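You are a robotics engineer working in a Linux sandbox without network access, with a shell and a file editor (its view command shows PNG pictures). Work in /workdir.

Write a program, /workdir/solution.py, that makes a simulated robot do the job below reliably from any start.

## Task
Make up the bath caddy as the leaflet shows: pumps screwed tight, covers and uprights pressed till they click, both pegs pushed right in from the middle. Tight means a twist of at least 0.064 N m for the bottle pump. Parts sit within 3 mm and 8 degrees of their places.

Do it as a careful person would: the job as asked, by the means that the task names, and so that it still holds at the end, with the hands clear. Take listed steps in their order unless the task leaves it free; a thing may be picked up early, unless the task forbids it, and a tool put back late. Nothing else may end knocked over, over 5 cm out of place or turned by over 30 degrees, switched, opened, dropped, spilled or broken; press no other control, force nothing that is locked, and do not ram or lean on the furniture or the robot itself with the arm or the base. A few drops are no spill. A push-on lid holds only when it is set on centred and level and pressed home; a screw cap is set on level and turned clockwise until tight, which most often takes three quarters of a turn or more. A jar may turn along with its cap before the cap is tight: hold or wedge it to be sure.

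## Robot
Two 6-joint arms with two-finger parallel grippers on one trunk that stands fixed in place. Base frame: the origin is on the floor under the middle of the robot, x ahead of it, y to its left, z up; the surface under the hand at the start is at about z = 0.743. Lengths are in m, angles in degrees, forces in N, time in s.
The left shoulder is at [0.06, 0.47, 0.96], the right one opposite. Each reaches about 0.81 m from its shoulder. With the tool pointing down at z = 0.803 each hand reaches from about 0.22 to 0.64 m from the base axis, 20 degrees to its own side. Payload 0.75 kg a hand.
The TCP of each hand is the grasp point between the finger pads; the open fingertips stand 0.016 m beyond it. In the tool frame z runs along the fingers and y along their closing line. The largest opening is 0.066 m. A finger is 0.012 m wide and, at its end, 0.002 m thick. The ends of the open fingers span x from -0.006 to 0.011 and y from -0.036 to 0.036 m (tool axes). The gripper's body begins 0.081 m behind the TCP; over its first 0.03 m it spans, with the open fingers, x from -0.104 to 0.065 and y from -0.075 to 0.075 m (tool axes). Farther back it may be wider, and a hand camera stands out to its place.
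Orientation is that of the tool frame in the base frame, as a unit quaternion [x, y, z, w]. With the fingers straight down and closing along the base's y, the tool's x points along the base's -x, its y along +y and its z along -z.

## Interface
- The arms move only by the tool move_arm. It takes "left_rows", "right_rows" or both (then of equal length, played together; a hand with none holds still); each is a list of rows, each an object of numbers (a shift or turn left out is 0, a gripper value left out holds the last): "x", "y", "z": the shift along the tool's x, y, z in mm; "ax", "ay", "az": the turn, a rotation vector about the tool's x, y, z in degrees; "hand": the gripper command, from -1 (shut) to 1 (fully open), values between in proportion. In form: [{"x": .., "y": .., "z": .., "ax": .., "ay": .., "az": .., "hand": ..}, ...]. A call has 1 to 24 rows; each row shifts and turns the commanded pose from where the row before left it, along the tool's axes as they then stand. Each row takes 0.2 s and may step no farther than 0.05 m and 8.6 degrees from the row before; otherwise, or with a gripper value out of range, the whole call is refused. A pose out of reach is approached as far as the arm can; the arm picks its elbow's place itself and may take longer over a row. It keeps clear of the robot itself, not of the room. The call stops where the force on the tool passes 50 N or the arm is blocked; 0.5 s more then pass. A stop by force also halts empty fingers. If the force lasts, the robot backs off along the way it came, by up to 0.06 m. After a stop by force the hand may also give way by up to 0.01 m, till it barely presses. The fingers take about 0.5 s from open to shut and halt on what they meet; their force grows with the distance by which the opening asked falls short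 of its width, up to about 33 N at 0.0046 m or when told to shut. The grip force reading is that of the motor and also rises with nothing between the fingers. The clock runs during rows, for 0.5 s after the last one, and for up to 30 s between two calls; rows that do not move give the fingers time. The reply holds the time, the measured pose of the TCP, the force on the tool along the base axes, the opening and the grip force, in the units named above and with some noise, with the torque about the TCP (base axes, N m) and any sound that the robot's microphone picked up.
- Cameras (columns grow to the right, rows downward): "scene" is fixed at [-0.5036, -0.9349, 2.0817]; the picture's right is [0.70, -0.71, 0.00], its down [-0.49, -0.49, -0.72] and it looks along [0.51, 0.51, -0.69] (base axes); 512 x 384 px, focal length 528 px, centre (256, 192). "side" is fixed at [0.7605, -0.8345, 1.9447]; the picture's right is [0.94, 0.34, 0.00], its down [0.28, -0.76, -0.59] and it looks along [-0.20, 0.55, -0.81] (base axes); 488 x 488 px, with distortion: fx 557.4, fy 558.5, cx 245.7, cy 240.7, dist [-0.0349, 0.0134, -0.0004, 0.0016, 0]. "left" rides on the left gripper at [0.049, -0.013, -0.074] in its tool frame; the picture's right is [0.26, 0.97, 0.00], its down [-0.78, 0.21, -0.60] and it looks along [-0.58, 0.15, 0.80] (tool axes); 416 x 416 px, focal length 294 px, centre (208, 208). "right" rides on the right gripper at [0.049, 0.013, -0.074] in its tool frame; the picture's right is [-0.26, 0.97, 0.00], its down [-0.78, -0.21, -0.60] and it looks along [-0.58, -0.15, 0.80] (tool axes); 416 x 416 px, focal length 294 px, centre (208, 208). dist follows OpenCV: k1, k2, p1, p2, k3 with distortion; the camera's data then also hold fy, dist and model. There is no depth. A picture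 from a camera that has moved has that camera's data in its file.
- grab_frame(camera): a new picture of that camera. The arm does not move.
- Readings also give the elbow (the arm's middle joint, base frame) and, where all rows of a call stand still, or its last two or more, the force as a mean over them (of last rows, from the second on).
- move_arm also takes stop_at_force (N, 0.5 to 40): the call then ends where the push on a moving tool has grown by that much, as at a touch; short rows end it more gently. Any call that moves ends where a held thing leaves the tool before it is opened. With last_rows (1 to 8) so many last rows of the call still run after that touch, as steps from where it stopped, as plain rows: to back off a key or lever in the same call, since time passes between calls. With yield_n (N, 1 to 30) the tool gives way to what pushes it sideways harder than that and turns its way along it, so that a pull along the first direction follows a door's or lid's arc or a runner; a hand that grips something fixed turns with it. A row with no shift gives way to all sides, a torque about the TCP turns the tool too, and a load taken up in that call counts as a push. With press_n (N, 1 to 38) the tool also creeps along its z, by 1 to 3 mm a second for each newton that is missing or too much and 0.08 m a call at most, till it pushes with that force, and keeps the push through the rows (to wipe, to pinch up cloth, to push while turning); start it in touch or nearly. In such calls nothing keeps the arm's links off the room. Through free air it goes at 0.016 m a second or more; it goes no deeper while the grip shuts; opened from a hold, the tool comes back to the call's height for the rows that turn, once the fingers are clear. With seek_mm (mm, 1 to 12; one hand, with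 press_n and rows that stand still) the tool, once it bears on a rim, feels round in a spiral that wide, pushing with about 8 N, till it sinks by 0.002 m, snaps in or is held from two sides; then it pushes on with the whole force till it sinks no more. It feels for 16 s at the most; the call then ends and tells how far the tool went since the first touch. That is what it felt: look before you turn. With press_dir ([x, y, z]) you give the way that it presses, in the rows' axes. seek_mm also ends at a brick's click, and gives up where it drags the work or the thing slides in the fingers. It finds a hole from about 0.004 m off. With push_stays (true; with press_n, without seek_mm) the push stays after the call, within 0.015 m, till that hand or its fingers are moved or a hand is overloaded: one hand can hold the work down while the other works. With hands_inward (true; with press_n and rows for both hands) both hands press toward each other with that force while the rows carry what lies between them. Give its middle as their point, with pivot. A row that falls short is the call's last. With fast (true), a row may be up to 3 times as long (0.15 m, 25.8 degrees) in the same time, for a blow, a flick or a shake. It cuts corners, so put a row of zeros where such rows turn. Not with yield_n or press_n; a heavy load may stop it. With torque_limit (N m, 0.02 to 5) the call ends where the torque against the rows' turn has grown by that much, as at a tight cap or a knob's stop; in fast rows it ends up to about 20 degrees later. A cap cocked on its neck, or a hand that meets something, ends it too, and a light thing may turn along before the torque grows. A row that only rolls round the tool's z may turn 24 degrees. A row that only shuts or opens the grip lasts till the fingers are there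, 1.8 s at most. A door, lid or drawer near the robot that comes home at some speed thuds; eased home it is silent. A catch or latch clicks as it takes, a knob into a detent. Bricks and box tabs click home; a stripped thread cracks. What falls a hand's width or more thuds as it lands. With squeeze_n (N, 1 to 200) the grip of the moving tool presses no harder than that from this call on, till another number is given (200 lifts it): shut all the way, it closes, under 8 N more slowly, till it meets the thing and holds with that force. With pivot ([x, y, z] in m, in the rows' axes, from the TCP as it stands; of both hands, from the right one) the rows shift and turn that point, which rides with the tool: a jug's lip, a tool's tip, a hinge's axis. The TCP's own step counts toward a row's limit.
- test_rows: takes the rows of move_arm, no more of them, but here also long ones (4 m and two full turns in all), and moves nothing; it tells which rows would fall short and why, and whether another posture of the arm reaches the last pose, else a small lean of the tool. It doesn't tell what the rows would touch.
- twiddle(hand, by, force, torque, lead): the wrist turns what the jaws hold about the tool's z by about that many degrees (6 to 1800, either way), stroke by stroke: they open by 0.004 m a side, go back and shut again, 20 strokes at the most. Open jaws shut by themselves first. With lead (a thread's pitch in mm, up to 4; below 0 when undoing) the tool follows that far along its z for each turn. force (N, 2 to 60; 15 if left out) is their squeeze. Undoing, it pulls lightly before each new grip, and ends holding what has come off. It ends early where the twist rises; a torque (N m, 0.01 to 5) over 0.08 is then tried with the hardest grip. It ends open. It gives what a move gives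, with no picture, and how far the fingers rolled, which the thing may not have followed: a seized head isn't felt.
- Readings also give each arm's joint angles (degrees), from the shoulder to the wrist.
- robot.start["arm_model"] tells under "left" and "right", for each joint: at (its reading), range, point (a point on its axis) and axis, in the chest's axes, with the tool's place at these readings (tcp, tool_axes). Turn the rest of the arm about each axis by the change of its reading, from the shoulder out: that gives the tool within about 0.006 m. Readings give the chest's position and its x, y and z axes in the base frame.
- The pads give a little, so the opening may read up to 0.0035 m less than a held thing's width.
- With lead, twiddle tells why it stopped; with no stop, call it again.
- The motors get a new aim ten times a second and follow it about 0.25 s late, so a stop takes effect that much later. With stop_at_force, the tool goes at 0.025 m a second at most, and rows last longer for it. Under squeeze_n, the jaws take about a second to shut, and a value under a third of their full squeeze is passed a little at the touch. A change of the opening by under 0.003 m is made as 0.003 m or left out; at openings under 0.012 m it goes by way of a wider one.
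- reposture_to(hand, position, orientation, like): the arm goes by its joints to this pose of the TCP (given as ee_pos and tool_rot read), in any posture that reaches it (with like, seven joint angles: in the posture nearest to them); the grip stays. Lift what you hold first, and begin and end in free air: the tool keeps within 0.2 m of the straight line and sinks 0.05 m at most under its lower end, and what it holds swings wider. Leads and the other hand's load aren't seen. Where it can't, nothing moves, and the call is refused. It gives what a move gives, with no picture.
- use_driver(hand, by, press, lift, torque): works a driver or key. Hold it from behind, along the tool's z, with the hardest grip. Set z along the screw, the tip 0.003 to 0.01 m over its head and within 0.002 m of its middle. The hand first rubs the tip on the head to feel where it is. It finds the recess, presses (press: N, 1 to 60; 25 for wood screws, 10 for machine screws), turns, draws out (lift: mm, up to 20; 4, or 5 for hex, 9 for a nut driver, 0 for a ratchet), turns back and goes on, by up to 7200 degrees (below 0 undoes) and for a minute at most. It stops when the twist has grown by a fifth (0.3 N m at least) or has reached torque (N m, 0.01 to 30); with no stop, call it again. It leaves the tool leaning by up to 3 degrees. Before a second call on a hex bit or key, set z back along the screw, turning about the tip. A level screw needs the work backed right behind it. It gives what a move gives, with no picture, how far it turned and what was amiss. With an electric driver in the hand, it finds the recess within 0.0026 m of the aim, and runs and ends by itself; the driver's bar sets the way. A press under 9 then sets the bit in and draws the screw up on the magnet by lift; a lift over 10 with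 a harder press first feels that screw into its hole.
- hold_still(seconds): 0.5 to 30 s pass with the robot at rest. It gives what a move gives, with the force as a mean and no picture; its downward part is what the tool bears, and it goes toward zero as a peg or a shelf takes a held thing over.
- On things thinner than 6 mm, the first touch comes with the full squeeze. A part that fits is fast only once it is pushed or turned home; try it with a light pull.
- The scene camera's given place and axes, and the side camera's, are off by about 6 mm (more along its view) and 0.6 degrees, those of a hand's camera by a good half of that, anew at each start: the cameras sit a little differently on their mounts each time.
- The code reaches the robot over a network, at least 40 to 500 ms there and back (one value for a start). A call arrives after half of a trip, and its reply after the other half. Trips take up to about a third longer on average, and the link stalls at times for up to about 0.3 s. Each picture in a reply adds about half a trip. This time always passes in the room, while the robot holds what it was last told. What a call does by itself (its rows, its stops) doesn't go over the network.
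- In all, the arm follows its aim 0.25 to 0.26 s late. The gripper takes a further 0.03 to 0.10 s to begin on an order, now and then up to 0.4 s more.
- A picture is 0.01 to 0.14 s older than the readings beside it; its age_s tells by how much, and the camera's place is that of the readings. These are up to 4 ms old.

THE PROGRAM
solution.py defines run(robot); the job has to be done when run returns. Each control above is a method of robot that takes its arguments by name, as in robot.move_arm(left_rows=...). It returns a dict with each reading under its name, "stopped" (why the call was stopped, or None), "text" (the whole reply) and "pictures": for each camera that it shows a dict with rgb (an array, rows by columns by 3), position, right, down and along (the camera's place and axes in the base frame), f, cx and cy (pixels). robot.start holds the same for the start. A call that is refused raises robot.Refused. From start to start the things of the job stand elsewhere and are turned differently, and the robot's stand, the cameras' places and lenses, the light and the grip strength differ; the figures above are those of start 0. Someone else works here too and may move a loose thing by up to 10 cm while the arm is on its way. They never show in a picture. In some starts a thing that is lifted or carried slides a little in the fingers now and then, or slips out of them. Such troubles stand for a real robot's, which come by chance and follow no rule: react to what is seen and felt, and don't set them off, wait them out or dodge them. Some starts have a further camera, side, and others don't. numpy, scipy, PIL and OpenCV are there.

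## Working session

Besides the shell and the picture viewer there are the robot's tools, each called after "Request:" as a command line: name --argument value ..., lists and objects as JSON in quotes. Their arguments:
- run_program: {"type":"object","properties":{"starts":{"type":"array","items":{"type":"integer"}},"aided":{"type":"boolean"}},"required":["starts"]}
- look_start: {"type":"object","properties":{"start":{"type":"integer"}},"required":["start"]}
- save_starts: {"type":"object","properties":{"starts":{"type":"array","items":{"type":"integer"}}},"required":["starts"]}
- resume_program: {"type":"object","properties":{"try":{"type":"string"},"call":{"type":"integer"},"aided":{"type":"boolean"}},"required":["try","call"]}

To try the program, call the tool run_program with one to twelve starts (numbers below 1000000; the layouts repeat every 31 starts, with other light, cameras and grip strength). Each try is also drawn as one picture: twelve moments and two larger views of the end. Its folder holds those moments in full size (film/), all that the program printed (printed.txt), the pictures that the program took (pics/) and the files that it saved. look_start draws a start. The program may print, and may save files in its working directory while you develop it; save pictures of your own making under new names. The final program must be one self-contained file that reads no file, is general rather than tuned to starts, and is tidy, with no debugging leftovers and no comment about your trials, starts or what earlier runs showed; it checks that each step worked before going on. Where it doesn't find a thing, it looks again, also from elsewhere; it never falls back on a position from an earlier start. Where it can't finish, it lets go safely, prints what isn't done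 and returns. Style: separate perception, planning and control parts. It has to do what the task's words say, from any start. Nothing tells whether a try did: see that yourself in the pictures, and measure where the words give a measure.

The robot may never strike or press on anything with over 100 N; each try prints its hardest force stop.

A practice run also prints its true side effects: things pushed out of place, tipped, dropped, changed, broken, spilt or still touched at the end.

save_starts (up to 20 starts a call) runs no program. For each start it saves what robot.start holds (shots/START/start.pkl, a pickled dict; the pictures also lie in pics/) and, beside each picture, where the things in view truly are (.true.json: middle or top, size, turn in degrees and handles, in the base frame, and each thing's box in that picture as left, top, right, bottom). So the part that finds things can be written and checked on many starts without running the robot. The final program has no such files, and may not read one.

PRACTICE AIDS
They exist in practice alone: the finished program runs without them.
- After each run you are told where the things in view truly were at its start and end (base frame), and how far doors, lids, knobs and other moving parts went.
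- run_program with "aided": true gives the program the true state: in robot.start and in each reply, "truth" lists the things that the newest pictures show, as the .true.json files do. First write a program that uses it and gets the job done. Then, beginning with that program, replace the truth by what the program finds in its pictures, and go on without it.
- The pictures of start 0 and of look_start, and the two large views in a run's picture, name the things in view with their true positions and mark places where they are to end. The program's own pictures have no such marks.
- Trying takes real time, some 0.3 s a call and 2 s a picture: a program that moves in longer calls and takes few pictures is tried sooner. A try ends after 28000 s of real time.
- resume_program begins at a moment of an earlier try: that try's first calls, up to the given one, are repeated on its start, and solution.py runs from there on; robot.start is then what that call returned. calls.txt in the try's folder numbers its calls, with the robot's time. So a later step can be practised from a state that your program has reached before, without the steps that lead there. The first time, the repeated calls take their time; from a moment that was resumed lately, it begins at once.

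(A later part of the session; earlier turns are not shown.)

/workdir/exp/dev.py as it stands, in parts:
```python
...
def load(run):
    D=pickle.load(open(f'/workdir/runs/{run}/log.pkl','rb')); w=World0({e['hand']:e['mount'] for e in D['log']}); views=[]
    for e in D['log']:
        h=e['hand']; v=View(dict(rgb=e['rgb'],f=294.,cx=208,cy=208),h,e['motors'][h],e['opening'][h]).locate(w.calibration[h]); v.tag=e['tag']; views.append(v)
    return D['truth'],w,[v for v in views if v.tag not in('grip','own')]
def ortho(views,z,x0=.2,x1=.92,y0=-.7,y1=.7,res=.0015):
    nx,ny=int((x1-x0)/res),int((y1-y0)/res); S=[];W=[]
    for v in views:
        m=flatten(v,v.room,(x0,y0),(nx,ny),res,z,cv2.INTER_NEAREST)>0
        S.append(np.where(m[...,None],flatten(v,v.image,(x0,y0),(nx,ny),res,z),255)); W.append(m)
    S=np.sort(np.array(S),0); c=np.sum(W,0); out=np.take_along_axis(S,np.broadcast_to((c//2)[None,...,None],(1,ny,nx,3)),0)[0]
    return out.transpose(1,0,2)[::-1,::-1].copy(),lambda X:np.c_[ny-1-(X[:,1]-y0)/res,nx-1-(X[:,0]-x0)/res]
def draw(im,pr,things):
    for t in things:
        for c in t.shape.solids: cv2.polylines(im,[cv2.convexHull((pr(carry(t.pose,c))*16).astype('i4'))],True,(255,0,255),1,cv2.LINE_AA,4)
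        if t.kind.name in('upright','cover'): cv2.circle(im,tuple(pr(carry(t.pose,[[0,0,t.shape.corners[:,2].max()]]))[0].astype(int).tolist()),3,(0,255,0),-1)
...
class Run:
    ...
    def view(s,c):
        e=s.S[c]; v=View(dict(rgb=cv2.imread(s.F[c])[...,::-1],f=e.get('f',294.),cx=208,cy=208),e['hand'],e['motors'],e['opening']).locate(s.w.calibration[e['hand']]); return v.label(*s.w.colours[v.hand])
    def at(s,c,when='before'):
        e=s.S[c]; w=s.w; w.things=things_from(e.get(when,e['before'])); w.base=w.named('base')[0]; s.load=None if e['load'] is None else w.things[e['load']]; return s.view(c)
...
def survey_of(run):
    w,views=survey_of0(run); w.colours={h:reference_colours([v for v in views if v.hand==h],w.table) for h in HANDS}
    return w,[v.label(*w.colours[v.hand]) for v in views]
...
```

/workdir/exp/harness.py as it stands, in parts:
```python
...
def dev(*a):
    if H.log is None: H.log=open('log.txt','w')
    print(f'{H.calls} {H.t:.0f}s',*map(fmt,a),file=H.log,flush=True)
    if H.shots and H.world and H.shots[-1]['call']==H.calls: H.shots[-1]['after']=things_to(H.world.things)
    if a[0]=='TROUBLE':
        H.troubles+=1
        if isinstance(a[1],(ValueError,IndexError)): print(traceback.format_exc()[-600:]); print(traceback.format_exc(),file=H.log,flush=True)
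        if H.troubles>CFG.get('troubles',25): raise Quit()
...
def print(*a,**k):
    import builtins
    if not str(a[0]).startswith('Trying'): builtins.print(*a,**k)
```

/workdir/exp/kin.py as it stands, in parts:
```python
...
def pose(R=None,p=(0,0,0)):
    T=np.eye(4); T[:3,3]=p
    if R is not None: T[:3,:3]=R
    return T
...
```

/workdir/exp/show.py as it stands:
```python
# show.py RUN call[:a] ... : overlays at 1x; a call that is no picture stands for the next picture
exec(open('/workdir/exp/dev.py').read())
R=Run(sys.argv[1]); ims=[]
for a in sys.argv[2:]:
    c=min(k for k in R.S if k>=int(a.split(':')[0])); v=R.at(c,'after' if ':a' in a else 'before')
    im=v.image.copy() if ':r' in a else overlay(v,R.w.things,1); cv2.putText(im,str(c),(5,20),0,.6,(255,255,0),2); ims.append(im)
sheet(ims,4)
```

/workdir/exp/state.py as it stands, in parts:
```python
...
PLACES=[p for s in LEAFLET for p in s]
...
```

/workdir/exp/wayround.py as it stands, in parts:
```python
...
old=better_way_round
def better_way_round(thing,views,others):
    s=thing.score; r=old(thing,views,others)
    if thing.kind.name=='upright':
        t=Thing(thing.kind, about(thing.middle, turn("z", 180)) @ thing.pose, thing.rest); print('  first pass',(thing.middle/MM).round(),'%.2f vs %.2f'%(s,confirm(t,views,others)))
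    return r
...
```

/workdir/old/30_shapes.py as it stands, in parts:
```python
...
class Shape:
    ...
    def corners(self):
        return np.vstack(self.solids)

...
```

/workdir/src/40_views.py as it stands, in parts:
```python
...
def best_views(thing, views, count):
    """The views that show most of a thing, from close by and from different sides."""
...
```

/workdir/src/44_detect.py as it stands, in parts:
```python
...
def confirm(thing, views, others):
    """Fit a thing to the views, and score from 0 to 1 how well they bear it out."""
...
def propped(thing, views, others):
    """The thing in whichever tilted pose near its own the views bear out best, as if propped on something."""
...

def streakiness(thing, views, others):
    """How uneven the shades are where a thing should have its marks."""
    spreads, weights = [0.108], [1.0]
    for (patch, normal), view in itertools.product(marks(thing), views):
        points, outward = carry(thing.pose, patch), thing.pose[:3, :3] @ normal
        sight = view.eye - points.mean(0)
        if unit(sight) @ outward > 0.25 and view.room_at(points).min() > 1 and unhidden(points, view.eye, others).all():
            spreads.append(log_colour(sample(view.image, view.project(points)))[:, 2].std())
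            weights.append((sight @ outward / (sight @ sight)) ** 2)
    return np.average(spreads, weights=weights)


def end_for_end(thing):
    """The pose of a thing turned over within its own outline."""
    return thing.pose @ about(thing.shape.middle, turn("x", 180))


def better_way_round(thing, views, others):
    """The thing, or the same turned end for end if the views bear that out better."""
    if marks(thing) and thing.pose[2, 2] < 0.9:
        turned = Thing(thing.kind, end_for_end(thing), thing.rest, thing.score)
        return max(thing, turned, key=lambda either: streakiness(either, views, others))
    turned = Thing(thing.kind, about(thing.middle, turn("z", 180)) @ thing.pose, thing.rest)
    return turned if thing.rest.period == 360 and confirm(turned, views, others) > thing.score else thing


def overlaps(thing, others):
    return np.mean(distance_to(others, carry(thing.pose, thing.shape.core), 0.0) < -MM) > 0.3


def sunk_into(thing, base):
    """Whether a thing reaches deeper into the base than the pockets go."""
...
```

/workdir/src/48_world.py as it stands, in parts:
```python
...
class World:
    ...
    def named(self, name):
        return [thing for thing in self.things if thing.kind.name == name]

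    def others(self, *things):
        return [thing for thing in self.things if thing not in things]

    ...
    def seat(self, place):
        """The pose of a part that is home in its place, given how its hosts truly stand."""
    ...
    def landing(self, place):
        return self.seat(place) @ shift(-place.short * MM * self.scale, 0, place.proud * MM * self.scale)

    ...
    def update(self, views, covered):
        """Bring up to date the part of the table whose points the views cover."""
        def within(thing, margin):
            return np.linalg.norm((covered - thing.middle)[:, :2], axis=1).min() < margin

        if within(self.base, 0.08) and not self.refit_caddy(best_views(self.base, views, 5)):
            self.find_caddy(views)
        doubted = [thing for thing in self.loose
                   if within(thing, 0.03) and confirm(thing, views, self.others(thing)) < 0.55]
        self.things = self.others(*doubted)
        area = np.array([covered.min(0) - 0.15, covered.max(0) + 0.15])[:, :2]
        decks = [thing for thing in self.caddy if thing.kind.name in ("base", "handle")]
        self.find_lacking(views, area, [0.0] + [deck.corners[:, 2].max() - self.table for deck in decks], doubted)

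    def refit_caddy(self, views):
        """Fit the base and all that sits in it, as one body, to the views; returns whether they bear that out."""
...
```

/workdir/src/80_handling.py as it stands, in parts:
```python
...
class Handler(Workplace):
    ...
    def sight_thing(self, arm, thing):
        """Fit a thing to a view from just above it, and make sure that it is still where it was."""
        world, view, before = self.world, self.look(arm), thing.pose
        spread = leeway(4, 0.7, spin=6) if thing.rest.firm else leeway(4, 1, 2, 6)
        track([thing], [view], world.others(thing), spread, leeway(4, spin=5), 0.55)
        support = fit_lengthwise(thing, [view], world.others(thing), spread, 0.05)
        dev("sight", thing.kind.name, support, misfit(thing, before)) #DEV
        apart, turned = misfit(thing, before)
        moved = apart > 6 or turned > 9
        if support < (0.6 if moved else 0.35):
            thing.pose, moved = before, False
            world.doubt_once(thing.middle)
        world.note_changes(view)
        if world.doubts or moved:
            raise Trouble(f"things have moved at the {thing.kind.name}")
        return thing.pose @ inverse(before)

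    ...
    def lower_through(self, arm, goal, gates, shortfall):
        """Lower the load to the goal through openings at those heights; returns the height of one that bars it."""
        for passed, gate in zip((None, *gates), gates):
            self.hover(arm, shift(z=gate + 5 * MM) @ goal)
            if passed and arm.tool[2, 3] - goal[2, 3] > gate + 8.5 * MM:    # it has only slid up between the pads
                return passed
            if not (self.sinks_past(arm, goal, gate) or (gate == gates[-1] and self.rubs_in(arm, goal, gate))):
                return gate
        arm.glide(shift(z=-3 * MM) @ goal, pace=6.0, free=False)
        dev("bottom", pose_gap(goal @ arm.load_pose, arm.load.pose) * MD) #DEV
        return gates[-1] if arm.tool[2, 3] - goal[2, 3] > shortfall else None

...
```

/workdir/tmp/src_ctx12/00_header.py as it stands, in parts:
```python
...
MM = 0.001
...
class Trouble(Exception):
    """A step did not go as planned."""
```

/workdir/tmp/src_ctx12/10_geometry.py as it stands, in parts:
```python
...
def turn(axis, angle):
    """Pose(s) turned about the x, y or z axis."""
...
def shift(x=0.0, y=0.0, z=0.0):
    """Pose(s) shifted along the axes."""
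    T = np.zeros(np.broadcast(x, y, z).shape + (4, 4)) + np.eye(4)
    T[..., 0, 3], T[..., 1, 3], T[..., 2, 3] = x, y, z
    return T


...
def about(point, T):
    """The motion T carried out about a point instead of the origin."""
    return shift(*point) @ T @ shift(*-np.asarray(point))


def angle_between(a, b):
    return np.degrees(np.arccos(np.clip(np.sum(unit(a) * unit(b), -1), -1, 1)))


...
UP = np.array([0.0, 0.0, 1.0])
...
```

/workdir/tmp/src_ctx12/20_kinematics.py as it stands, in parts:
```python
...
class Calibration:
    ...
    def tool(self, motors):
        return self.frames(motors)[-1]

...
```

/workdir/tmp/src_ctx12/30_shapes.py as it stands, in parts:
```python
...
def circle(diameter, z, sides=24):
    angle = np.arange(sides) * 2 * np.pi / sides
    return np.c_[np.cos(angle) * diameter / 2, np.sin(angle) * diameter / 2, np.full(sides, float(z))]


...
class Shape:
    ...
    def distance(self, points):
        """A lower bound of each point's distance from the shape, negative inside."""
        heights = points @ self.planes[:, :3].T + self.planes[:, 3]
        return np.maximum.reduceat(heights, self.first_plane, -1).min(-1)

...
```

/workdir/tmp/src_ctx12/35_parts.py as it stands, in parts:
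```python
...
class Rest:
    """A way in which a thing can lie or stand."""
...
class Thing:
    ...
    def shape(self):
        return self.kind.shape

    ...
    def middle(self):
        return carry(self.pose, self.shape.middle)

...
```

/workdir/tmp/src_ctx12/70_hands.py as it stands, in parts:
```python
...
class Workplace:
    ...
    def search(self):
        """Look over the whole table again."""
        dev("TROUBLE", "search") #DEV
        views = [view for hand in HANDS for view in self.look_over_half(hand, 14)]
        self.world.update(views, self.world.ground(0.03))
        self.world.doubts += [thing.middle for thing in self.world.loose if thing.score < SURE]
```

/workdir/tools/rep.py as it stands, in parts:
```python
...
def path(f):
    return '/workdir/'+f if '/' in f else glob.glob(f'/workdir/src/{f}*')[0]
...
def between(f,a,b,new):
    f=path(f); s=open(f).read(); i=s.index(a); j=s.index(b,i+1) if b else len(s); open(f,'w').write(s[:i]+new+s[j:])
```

View /workdir/tmp/m.png

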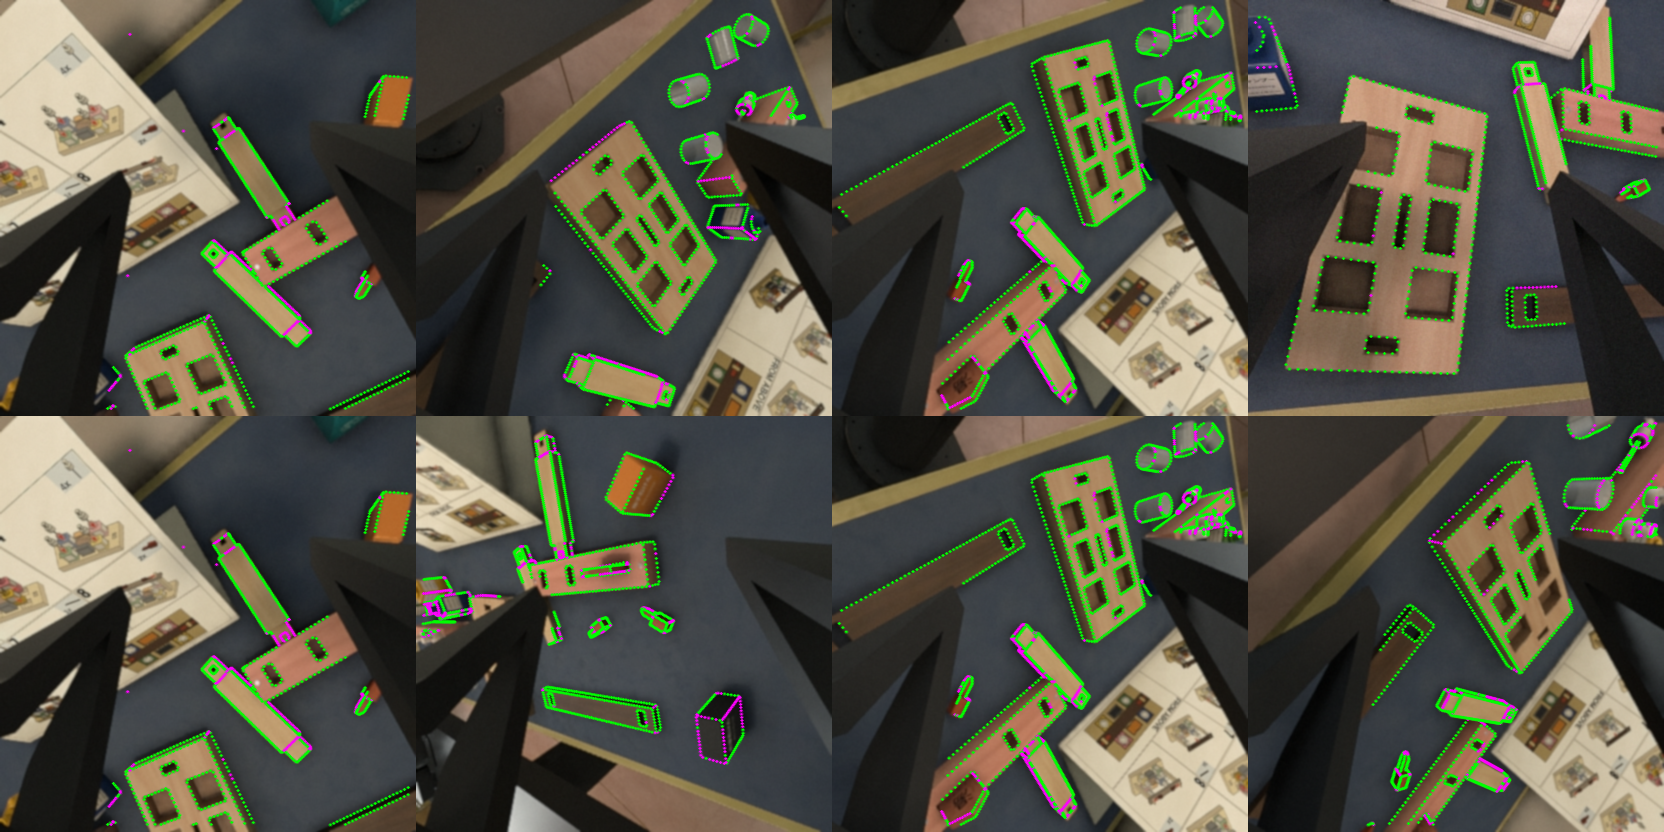

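```bash
cd /workdir && export OMP_NUM_THREADS=1 && cat src/30_shapes.py | head -64; cat > exp/hole.py <<'E'
exec(open('/workdir/exp/dev.py').read())
import re,collections
def marks(thing):
    x, y, z = thing.shape.corners.max(0)
    strip=np.array([(0.73*x,u*y,v*z) for u in (-0.1,0.1) for v in np.linspace(0.86,0.94,8)])
    return [(strip*[s,1,1],np.array([s,0,0])) for s in (-1,1)]
def both(t,views,w): return [streakiness(u,views,w.others(t)) for u in (t,Thing(t.kind,end_for_end(t)))]
D=collections.defaultdict(list)
for d in sorted(glob.glob('runs/04[0-7]_start*')+glob.glob('runs/050_start*')):
    r=os.path.basename(d)
    try: R=Run(r); w,views=survey_of(r)
    except Exception as e: continue
    for t in w.named('upright'): D['survey'+'LS'[int(t.pose[2,2]>.9)]].append((*both(t,views,w),r,0))
    kind=None
    for l in open(d+'/log.txt'):
        m=re.search(r'(MOVE|PUSH) (.*?) (left|right)',l)
        if m: kind=m.group(2)
        m=re.match(r'(\d+) \S+ (sight|watch|inspect more|inspect|load) ',l)
        if m and kind=='upright':
            c=int(m.group(1)); cs=[k for k in R.S if k<=c][-(3 if m.group(2) in('watch','inspect more') else 1):]
            v=R.at(cs[-1],'after'); w=R.w; tool=w.calibration[v.hand].tool(v.motors)
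            if m.group(2) in('sight','load','inspect'): t=min(w.named('upright'),key=lambda t:t.distance(tool[None,:3,3])[0])
            else: t=max(w.named('upright'),key=lambda t:t.middle[2]-t.distance(v.eye[None])[0]*.02)
            D[m.group(2)].append((*both(t,[R.view(k) for k in cs],w),r,c))
pickle.dump(dict(D),open('tmp/hole.pkl','wb'))
for k,v in D.items():
    a=np.array([x[:2] for x in v]); seen=np.abs(a-.108)>1e-6
    print(k,len(v),'hole',seen[:,0].sum(),np.percentile(a[seen[:,0],0],[0,5,20,50]) if seen[:,0].any() else '','foot',seen[:,1].sum(),np.percentile(a[seen[:,1],1],[50,80,95,100]) if seen[:,1].any() else '')
    print('   wrong',[(round(x[0],2),round(x[1],2),x[2][1:3]+x[2][9:],x[3]) for x in v if x[1]>x[0]+1e-6][:14])
E
python exp/hole.py | sed 's/np.float64//g'
```

```text
# ======================================================================================================
# Solid models
# ======================================================================================================

def block(x, y, z):
    """Corners of a box; each side is a (from, to) pair or a length about zero."""
    spans = [side if np.ndim(side) else (-side / 2, side / 2) for side in (x, y, z)]
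    return np.array(list(itertools.product(*spans)), float)


def circle(diameter, z, sides=24):
    angle = np.arange(sides) * 2 * np.pi / sides
    return np.c_[np.cos(angle) * diameter / 2, np.sin(angle) * diameter / 2, np.full(sides, float(z))]


def drum(diameter, bottom, top, sides=24):
    return np.vstack([circle(diameter, bottom, sides), circle(diameter, top, sides)])


def rim(x, y, length, width, z):
    """A level rectangle, as a closed outline."""
    return np.array([[x + i * length / 2, y + j * width / 2, z] for i, j in ((-1, -1), (1, -1), (1, 1), (-1, 1))])


def skin(solids, pitch):
    """Points all over the faces of convex solids, about pitch apart and with the corners among them."""
    points = list(solids)
    for corners in solids:
        for a, b, c in corners[ConvexHull(corners).simplices]:
            n = 1 + int(2 * np.linalg.norm([a - b, b - c, c - a], axis=1).max() / pitch)
            points.append([a + (b - a) * i / n + (c - a) * j / n for i in range(n + 1) for j in range(n + 1 - i)])
    points, kept = np.vstack(points), []
    while len(points):
        kept.append(points[0])
        points = points[np.linalg.norm(points - points[0], axis=1) > 0.8 * pitch]
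    return np.array(kept) * MM


class Shape:
    """A union of convex solids, with the edges that a camera sees on it and points all over its skin.

    Solids are given by their corners; marks are closed outlines on a face, such as the rim of a pocket.
    """

    def __init__(self, solids, marks=(), pitch=4.0):
        hulls = [ConvexHull(corners * MM) for corners in solids]
        faces = [np.unique(hull.equations.round(7), axis=0) for hull in hulls]
        self.solids = [hull.points for hull in hulls]
        self.planes = np.vstack(faces)
        self.first_plane = np.cumsum([0] + [len(planes) for planes in faces[:-1]])
        edges = [edge for hull in hulls for edge in self._hull_edges(hull)]
        for outline in marks:
            normal = unit(np.cross(outline[1] - outline[0], outline[2] - outline[1]))
            edges += [(a * MM, b * MM, normal, normal) for a, b in zip(outline, np.roll(outline, -1, 0))]
        self._sample_edges(edges, pitch * MM)
        corners = np.vstack(self.solids)
        scatter = np.random.default_rng(0).uniform(corners.min(0), corners.max(0), (1000, 3))
        self.core = scatter[self.distance(scatter) < -MM][:80]
        self.skin = skin(solids, max(6.0, np.ptp(corners, axis=0).max() / MM / 18))
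        self.resize(1.0)

    @staticmethod
    def _hull_edges(hull):
        for i, (corners, neighbours) in enumerate(zip(hull.simplices, hull.neighbors)):
surveyS 33 hole 33 [0.17 0.22 0.25 0.3 ] foot 26 [0.1  0.13 0.14 0.15]
   wrong []
sight 179 hole 74 [0.01 0.07 0.58 0.76] foot 79 [0.05 0.1  0.2  0.42]
   wrong [((0.11), (0.11), '4240', 840), ((0.01), (0.11), '4635', 977), ((0.11), (0.11), '4635', 994), ((0.11), (0.13), '4638', 958), ((0.11), (0.12), '4638', 961), ((0.11), (0.32), '4645', 863), ((0.11), (0.36), '4645', 909), ((0.11), (0.13), '4645', 929), ((0.09), (0.11), '47112', 840), ((0.02), (0.11), '47112', 842), ((0.09), (0.11), '47112', 861), ((0.03), (0.11), '47112', 863), ((0.11), (0.36), '5062', 1168), ((0.11), (0.42), '5062', 1170)]
load 190 hole 113 [0.04 0.12 0.22 0.36] foot 72 [0.04 0.08 0.22 0.26]
   wrong [((0.11), (0.11), '4281', 852), ((0.08), (0.11), '44111', 903), ((0.11), (0.26), '4638', 970), ((0.11), (0.13), '4756', 157), ((0.11), (0.21), '4756', 160), ((0.11), (0.11), '4759', 1157), ((0.11), (0.26), '4759', 1160), ((0.04), (0.11), '5062', 1001), ((0.06), (0.11), '5062', 1077), ((0.11), (0.23), '5063', 1004), ((0.11), (0.23), '5063', 1039), ((0.11), (0.21), '5071', 957)]
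inspect 126 hole 81 [0.02 0.12 0.17 0.29] foot 0 
   wrong [((0.05), (0.11), '46161', 1077), ((0.02), (0.11), '5062', 1195)]
surveyL 49 hole 49 [0.06 0.32 0.47 0.54] foot 48 [0.03 0.05 0.05 0.08]
   wrong [((0.06), (0.08), '5062', 0)]
watch 43 hole 41 [0.01 0.19 0.4  0.53] foot 41 [0.07 0.14 0.22 0.29]
   wrong [((0.19), (0.29), '5062', 1053), ((0.01), (0.11), '5062', 1187)]
inspect more 24 hole 24 [0.04 0.16 0.23 0.3 ] foot 0 
   wrong [((0.04), (0.11), '5062', 1201)]
```

```bash
cd /workdir && tools/ed <<'E'
between('44_','def marks(','def streakiness','''def marks(thing):
    """Patches, with outward normals, that tell a thing's ends apart: a cover's mouth, an upright's hole, print."""
    x, y, z = thing.shape.corners.max(0)
    if thing.kind.name == "cover":
        return [(np.vstack([circle(0.52 * x * ring, 0, 6 * ring) for ring in (1, 2, 3)]), -UP)]
    if thing.kind.name == "upright":
        strip = np.array([(0.73 * x, u * y, v * z) for u in (-0.1, 0.1) for v in np.linspace(0.86, 0.94, 8)])
        return [(strip * [s, 1, 1], np.array([s, 0, 0])) for s in (-1, 1)]
    band = np.array([(u * x, y, v * z) for u in np.linspace(-0.7, 0.7, 10) for v in (0.62, 0.74, 0.86)])
    return [(band * [1, s, 1], np.array([0, s, 0])) for s in (-1, 1) if thing.kind.name.endswith("soap")]


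''')
between('44_','def better_way_round','def overlaps','''def better_way_round(thing, views, others):
    """The thing, turned end for end if the views bear that out better."""
    turned = thing
    if thing.rest.period == 360:
        turned = replace(thing, pose=about(thing.middle, turn("z", 180)) @ thing.pose)
        confirm(turned, views, others)
    elif marks(thing) and thing.pose[2, 2] < 0.9:
        turned = replace(thing, pose=end_for_end(thing))
    best = max(thing, turned, key=lambda either: either.score + min(streakiness(either, views, others), 0.3))
    thing.pose, thing.score = best.pose, best.score
    return thing


''')
rep('48_','''        doubted = [thing for thing in self.loose
                   if within(thing, 0.03) and confirm(thing, views, self.others(thing)) < 0.55]
        self.things = self.others(*doubted)
''','''        seen = [thing for thing in self.loose if within(thing, 0.03)]
        for thing in seen:
            if confirm(thing, views, self.others(thing)) and thing.rest.period == 360:
                better_way_round(thing, views, self.others(thing))
        doubted = [thing for thing in seen if thing.score < 0.55]
        self.things = self.others(*doubted)
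''')
rep('80_','(0.6 if moved else 0.35)','(0.8 if moved else 0.35)',
'''            if passed and arm.tool[2, 3] - goal[2, 3] > gate + 8.5 * MM:    # it has only slid up between the pads
                return passed
''','''            held_up = arm.tool[2, 3] - goal[2, 3] - gate - 5 * MM
            if passed and held_up > 3.5 * MM:       # it has only slid up between the pads
                return passed
            if held_up > 9 * MM:
                raise Trouble(f"the {arm.load.kind.name} has met something on its way down")
''')
E
tools/lg 050_start62 701 808 'MOVE|====|TROUBLE|>>|gate|bottom|inspect|watch|load|over|press|shut' | cut -c1-100
```

```text
701 inspect 0.80 [1.2 0.4] [-0.3 -0.8 0.2]
701 ===== back left cover cpu 132 real 2632
701 MOVE cover left 0 final cost 0.07 0.18 at [398.2 148.5 768.8] tilt 0.00 q [-43 37 89 0 54 -32]
706 sight cover 0.88 [1 0]
710 shut [-0.8 0.2 -1.2 0 0 -0.4] op 38.7 39.4
714 load 0.87 [0 -0.1 -0.4 0 -0 0] op 38.7
716 load 0.81 [-0.1 0 0.2 0.1 0.2 0] op 38.4
717 over [0.2 0.4 -0 0.1 -0.1 0.2]
718 gate 44.4 [0.8 -0.2 36.8 -0.1 -0.3 0]
722 over [1 -0.4 0.7 -0.2 -0.3 -0]
723 gate 22.7 [0.2 -0.7 13.3 -0.2 -0.1 0]
724    >> heard: snap
724 bottom [-0.2 -0.5 -1.2 -0.3 -0.1 -0]
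729 inspect 0.82 [2.8 1.3] [2.6 -0.2 -1.1]
735 inspect more 0.92 [3.2 0.3] [2.2 -2.3 -0.2]
735 TROUBLE the back left cover does not sit right
735 MOVE cover left 0 final cost 0.09 0.20 at [412 29.5 844.9] tilt 0.34 q [-51 51 47 -0 83 -31]
737 sight cover 0.73 [1.8 2.6]
742 shut [-1 1.7 -2.9 0.4 0.3 -0] op 39.0 39.4
745 load 0.70 [1.2 0.1 -1.1 0.1 -1.3 -0] op 39.0
747 load 0.60 [0.3 -0.4 -0.1 0.1 0.5 0] op 39.0
749 over [0.2 0.2 -0.3 0.1 -0.1 -0.2]
750 gate 44.4 [-0.6 -0.1 32.6 -0.1 0 0.2]
754 over [0.1 -0.5 -0.6 -0.1 -0.1 -0.2]
755 gate 22.7 [-0.4 -2.7 19.6 -0.7 -0.1 0]
758 gate 22.7 [-0.7 -0.3 12.5 -0.3 -0 -0]
759 bottom [-0.3 -1 -1.2 -0.4 -0.1 -0.2]
764 inspect 0.57 [0.3 2.3] [-0.4 0.8 0.2]
770 inspect more 0.91 [3 0.6] [1.2 -2.5 -0.2]
770 TROUBLE the back left cover does not sit right
770 MOVE cover left 1 final cost 0.08 0.19 at [411.4 28.4 844.8] tilt 0.01 q [-52 49 50 0 81 148]
772 sight cover 0.86 [1 0.5]
777 shut [-0.9 1.2 -1.8 0.3 0.3 0] op 38.4 39.4
780 load 0.83 [-0 0 -0.8 -0.2 0.4 -0] op 38.4
784 load 0.85 [-0.3 -0 0.3 0.2 -0.2 -0] op 38.4
786 over [0.5 0.4 0.4 0 0.1 -0]
787 gate 44.4 [0.6 0.8 34 -0 -0 -0]
788 over [0.4 -0.3 -1 -0 -0 0.1]
789 gate 22.7 [1.2 -0.3 13.5 -0.2 -0.2 0.2]
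790 bottom [0.7 -1.1 -1.4 -0.4 -0.1 0]
795 inspect 0.88 [1.2 0.3] [0.4 -0.2 -1.1]
800 press 10 [-0.8 -0.6 -0.4 -0.1 0.1 -0] [5.3 -6.9 15.4]
801 press 17 [-0.7 -0.6 -0.4 0 0.2 -0] [-5.5 6.8 17.2]
802 press 24 [-0.9 -0.4 -0.4 -0.2 0 -0] [-4.6 5.5 24.5]
803 press 31 [-1 -0.3 -0.3 -0.1 0 -0] [-4 4.5 28.6]
804 press 38 [-0.9 -0.4 -0.4 -0.2 0.1 -0] [2.8 -3.7 38]
808 inspect 0.73 [0.9 1.9] [-1.4 -0.2 -0.7]
808 ===== back right cover cpu 152 real 2968
808 MOVE cover left 9 final cost 0.48 2.62 at [315 194.4 762.8] tilt 30.0 q [-29 26 125 -57 36 -54]
```

```bash
cd /workdir && tools/lg 050_start72 1049 1300 'MOVE|====|TROUBLE|>>|gate|bottom|inspect|watch|load|sight|press|shut' | cut -c1-100
```

```text
1049 inspect 0.85 [1 0.1] [0.2 -0.3 -0.9]
1049 ===== front left cover cpu 144 real 4099
1049 MOVE cover left 14 via cost 0.21 5.75 at [294.6 214.1 756.6] tilt 15.0 q [-40 24 124 -29 32 -78
1051 sight cover 0.75 [0.3 0.5]
1055 shut [1.5 -0.3 -1 0 -0.4 -0.1] op 37.0 37.3
1059 load 0.84 [-0.1 0.1 0.1 0 -1 -0.2] op 37.0
1061 load 0.88 [0.1 -0 -0.1 0 -0.1 -0] op 37.0
1065 MOVE cover left 6 final cost 1.50 2.28 at [324 264.2 756.6] tilt 45.0 q [-66 30 132 73 48 -155]
1068 sight cover 0.87 [2.4 0.8]
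1072 shut [0.8 -1.1 -0.5 -0.3 -0.2 -0] op 36.1 37.3
1076 load 0.83 [0.2 0 0.3 -0.1 1.2 -0.1] op 36.1
1080 load 0.84 [-0.2 0 0.5 0 -0.8 0] op 36.1
1084 gate 42.0 [0.4 -0.2 32.3 -0.1 -0.1 0.1]
1087 gate 21.5 [0.2 0.5 11.2 0 -0.1 0.2]
1088 bottom [2 -1.6 2.9 -0.4 -0.6 0.2]
1092 inspect 0.63 [1.7 1.5] [-1.1 -1.2 3.7]
1100 inspect more 0.90 [4.1 0.3] [-1 4 0.9]
1100 TROUBLE the front left cover does not sit right
1100 MOVE cover right 0 final cost 0.08 0.18 at [382.8 -8.3 835.8] tilt 0.05 q [55 49 51 0 79 119]
1104 sight cover 0.90 [0.4 0.3]
1108 shut [-1.8 -0.4 -4.1 -0.1 0.3 -0.1] op 37.2 37.3
1112 load 0.86 [0.4 -0.1 -0.7 -0.2 -0.3 -0] op 37.2
1115 load 0.60 [-1.2 0.3 2.7 0 0.3 -0] op 37.2
1118 gate 42.0 [0.9 1 34.5 0.3 -0.3 0]
1121 gate 21.5 [4 1.9 19.3 0.6 -0.8 -0]
1124 gate 21.5 [5.8 -0.1 16.1 0.6 -0.7 -0.5]
1125 bottom [1 -1.3 -1.3 0 -0 -0.1]
1130 inspect 0.31 [1 3.2] [-2.1 -0.9 0.3]
1136 inspect more 0.45 [8.5 7.1] [-4.3 -5.6 -6.4]
1136 TROUBLE the cover is not seen where it was put
1151 MOVE cover left 9 final cost 0.33 3.01 at [258.7 524.4 756.6] tilt 30.0 q [10 26 127 6 56 5]
1157 sight cover 0.89 [0.7 0.4]
1161 shut [2.6 0.2 -0.3 -0.1 -0.4 0] op 37.0 37.3
1165 load 0.87 [-0 -0.2 0.2 0.1 0.6 -0.2] op 37.0
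1168 load 0.65 [-2.5 0.3 -3.4 -0.2 -1.5 0.3] op 36.7
1178 watch 0.29 [-2.8 -2.3 4.3 0.3 -1.9 -0.3] foot [-4.2 5.3 0.3 1.3 1.4 -0.1]
1180 gate 42.0 [-0.2 -0 34 -0.2 0.2 0]
1185    >> stopped in row 7 (left hand): the held thing left the tool
1187 TROUBLE the cover has slipped out of the fingers
1204 MOVE cover left 0 final cost 0.85 1.06 at [451 29.2 762.4] tilt 0.00 q [-48 65 35 -0 80 -33]
1209 sight cover 0.91 [1 0]
1215 shut [-0.7 0.6 -3.6 0.1 0.1 -0] op 36.1 37.3
1217    >> stopped in row 5 (left hand): the held thing left the tool
1219 TROUBLE the cover has slipped out of the fingers
1234 MOVE cover right 6 final cost 1.98 2.66 at [520.9 61.7 756.6] tilt 45.0 q [43 63 54 43 28 -59]
1238 sight cover 0.83 [1 0.1]
1242 shut [1 1.7 1.7 0.3 -0.4 0.1] op 35.9 37.3
1246 load 0.82 [-0.5 -0 -0.3 -0.1 1.8 -0.1] op 35.9
1249 load 0.77 [-0.3 -0.1 0 -0 -0.9 -0] op 35.9
1251 gate 42.0 [0.5 -0.8 30.6 -0.4 -0.1 -0.2]
1253 gate 21.5 [0.1 -0.2 11.4 -0.2 0 0]
1254 bottom [0.2 2.2 4.3 0.6 0.2 -0.2]
1259 inspect 0.65 [2.2 2.5] [0 3.2 4.6]
1265 inspect more 0.92 [0.6 0.3] [0.6 0.4 0.7]
1270 press 10 [-0.8 0.6 0.7 0.2 -0 -0.1] [0.2 0.7 12.6]
1271 press 17 [-0.8 -0.5 0.2 -0.2 0.1 -0.1] [-4.8 -7.7 17.8]
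1272    >> heard: snap
1272 press 24 [-0.5 -0.4 -1 -0.2 -0.1 -0] [-3.2 -4.2 23.3]
1276 inspect 0.83 [0.4 0.8] [0 0 -0.3]
1276 ===== front right cover cpu 196 real 4749
1276 MOVE cover left 8 final cost 3.46 4.57 at [662.1 175.5 784.3] tilt 41.4 q [-19 55 62 -41 32 111
1280 sight cover 0.41 [9.8 0.3]
1280 TROUBLE things have moved at the cover
1295 MOVE cover left 164 via cost 11.8 23.1 at [819.8 415.4 785.5] tilt 60.0 q [-7 69 43 51 14 -56]
1297 sight cover 0.00 [0.2 0]
1297 TROUBLE things have moved at the cover
```

```bash
cd /workdir && export OMP_NUM_THREADS=1 && python exp/show.py 050_start72 1112:a 1115:a 1132:r 1136:r 1151:a 1176:a 1280:a 1297:a; tools/lg 050_start72 1112 1130 | cut -c1-100
```

```text
1112 load 0.86 [0.4 -0.1 -0.7 -0.2 -0.3 -0] op 37.2
1115 load 0.60 [-1.2 0.3 2.7 0 0.3 -0] op 37.2
1115 caddy 0.60 182 [0.7 0.7 0.1 0.2 0 -0]
1115 host [0.6 0.9 0]
1117 over [-0.6 0.3 0.2 0.1 0.1 0.2]
1118 gate 42.0 [0.9 1 34.5 0.3 -0.3 0]
1120 over [-0.1 -0.8 0.3 -0.1 0 0]
1121 gate 21.5 [4 1.9 19.3 0.6 -0.8 -0]
1123 rubbed
1124 gate 21.5 [5.8 -0.1 16.1 0.6 -0.7 -0.5]
1125 bottom [1 -1.3 -1.3 0 -0 -0.1]
1130 caddy 0.59 176 [-0.1 -0.7 0.5 -0.2 0 -0.2]
1130 host [-0.9 0.4 -0]
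1130 inspect 0.31 [1 3.2] [-2.1 -0.9 0.3]
```

View /workdir/tmp/m.png

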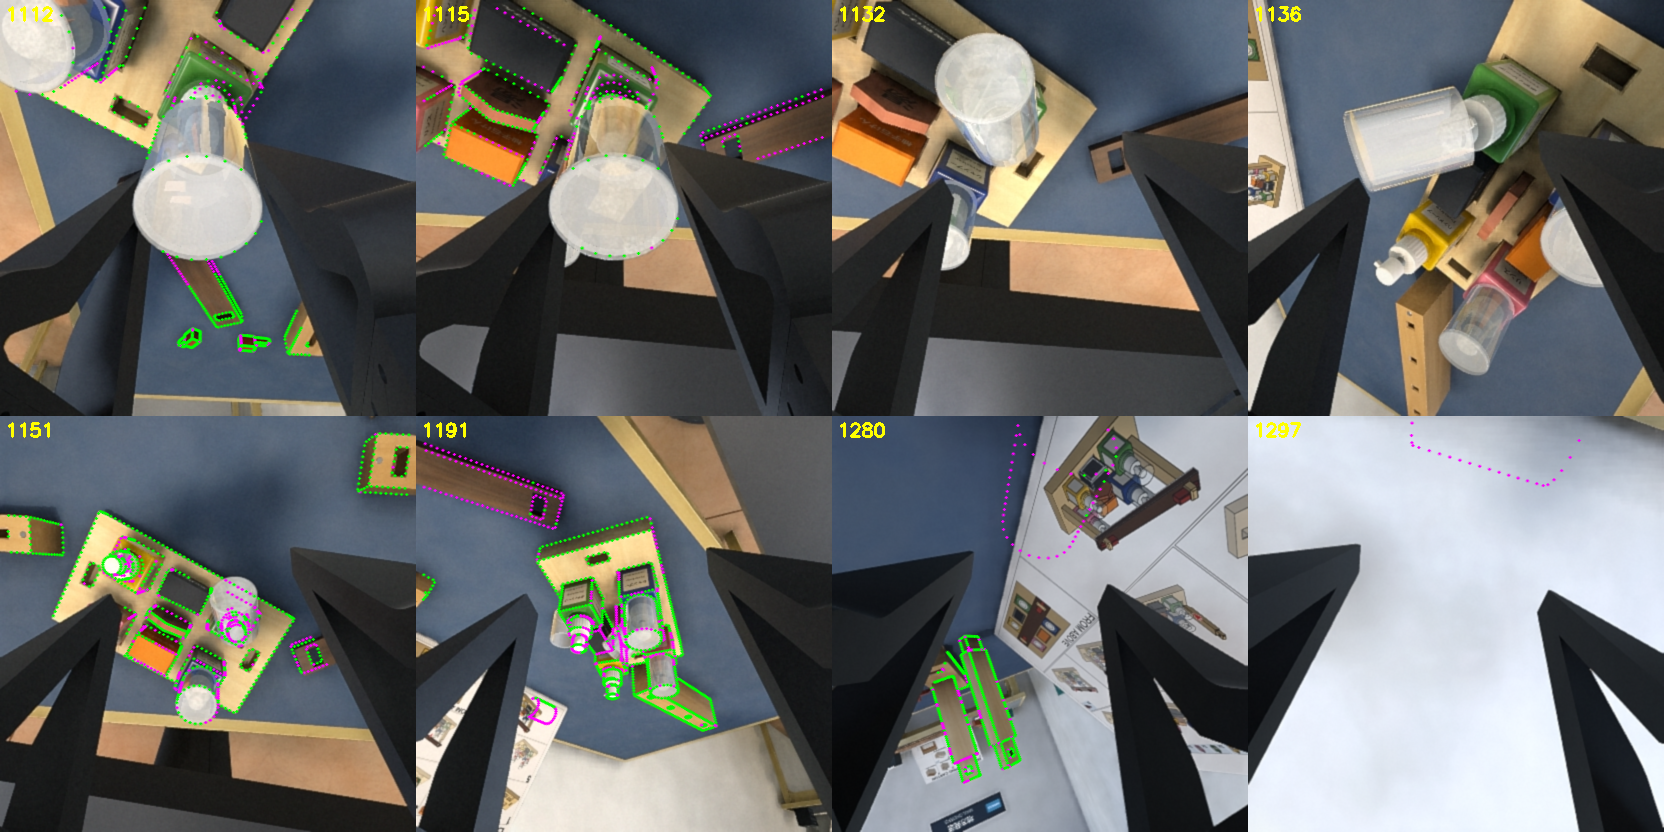

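```bash
cd /workdir && export OMP_NUM_THREADS=1 && cat > exp/gates.py <<'E'
import glob,re,collections
import numpy as np
B=collections.defaultdict(list)
for f in sorted(glob.glob('runs/04[0-9]_*/log.txt')+glob.glob('runs/03[8-9]_*/log.txt')+glob.glob('runs/05[0-9]_*/log.txt')):
    kind=None; pend=[]
    for l in open(f):
        m=re.search(r'MOVE (.*?) (left|right)',l)
        if m or '=====' in l or 'TROUBLE' in l:
            for p in pend: B[kind].append((*p,'TROUBLE' in l and 'slipped' not in l and 'fast' not in l))
            pend=[]
        if m: kind=m.group(1).split()[-1]
        m=re.search(r'^(\d+) \S+ gate (\S+) \[(.*?)\]',l)
        if m:
            x=[float(a) for a in m.group(3).split()]; d=x[2]-float(m.group(2))+10
            if d<5: pend.append((d,np.hypot(*x[:2])))
for k,v in B.items():
    a=np.array(v); print(k,len(a),'ok',np.histogram(a[a[:,2]==0,0],[-9,1,2,3,4,5])[0],'bad',np.histogram(a[a[:,2]==1,0],[-9,1,2,3,4,5])[0])
E
python exp/gates.py; cat > exp/s72.py <<'E'
exec(open('/workdir/exp/dev.py').read())
R=Run('050_start72'); w=R.w
R.at(1151); views=[R.view(c) for c in R.S if 1137<c<=1151]
w.refit_caddy(best_views(w.base,views,5))
place=[p for p in PLACES if str(p)=='front left cover'][0]
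c=min(w.named('cover'),key=lambda t:np.linalg.norm(t.middle-w.seat(place)[:3,3])); w.things=w.others(c)
for h in (0,12,22,32,43):
    t=Thing(c.kind,shift(z=h*MM)@w.landing(place),Rest(firm=False)); confirm(t,views,w.things); u=propped(t,views,w.things); print(h,t.score,u.score,u.middle/MM,angle_between(u.pose[:3,2],UP))
R.at(1377,'after'); V=[R.view(c) for c in R.S if 1313<c<=1377]; print([(t.middle/MM,t.score) for t in w.named('cover')])
im,pr=ortho(V,w.table+.02,res=.0012); draw(im,pr,w.things); cv2.imwrite('tmp/m.png',im[...,::-1])
E
python exp/s72.py
```

```text
token 46 ok [37  8  0  0  1] bad [0 0 0 0 0]
soap 92 ok [81  4  2  1  1] bad [1 0 1 0 1]
bottle 171 ok [151  12   7   0   1] bad [0 0 0 0 0]
pump 338 ok [172  88  48  16   4] bad [5 3 2 0 0]
cover 344 ok [244  52  22   3   2] bad [13  2  4  0  2]
upright 73 ok [66  6  0  0  0] bad [0 1 0 0 0]
handle 47 ok [25  1  6  1  0] bad [4 2 0 2 6]
0 0.37568726595585966 0.3977218317202435 [390.55  -3.39 841.21] 26.546486159927728
12 0.3512301556075847 0.3920343255951607 [390.78  -3.65 841.83] 25.780153119066576
22 0.23864997215951106 0.8321292588741264 [399.73  -3.06 857.73] 46.11904355622868
32 0.31195109496668283 0.8336966974635708 [399.75  -3.07 857.76] 46.186020905219635
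43 0.19409725462209204 0.31816934298709265 [387.13  -4.41 866.25] 10.912675986867788
[(array([312.53,  16.49, 835.21]), np.float64(0.8138908442879216)), (array([352.81, 130.17, 835.3 ]), np.float64(0.8788986576452684)), (array([383.05,  -8.4 , 835.12]), np.float64(0.9550237696125821))]
```

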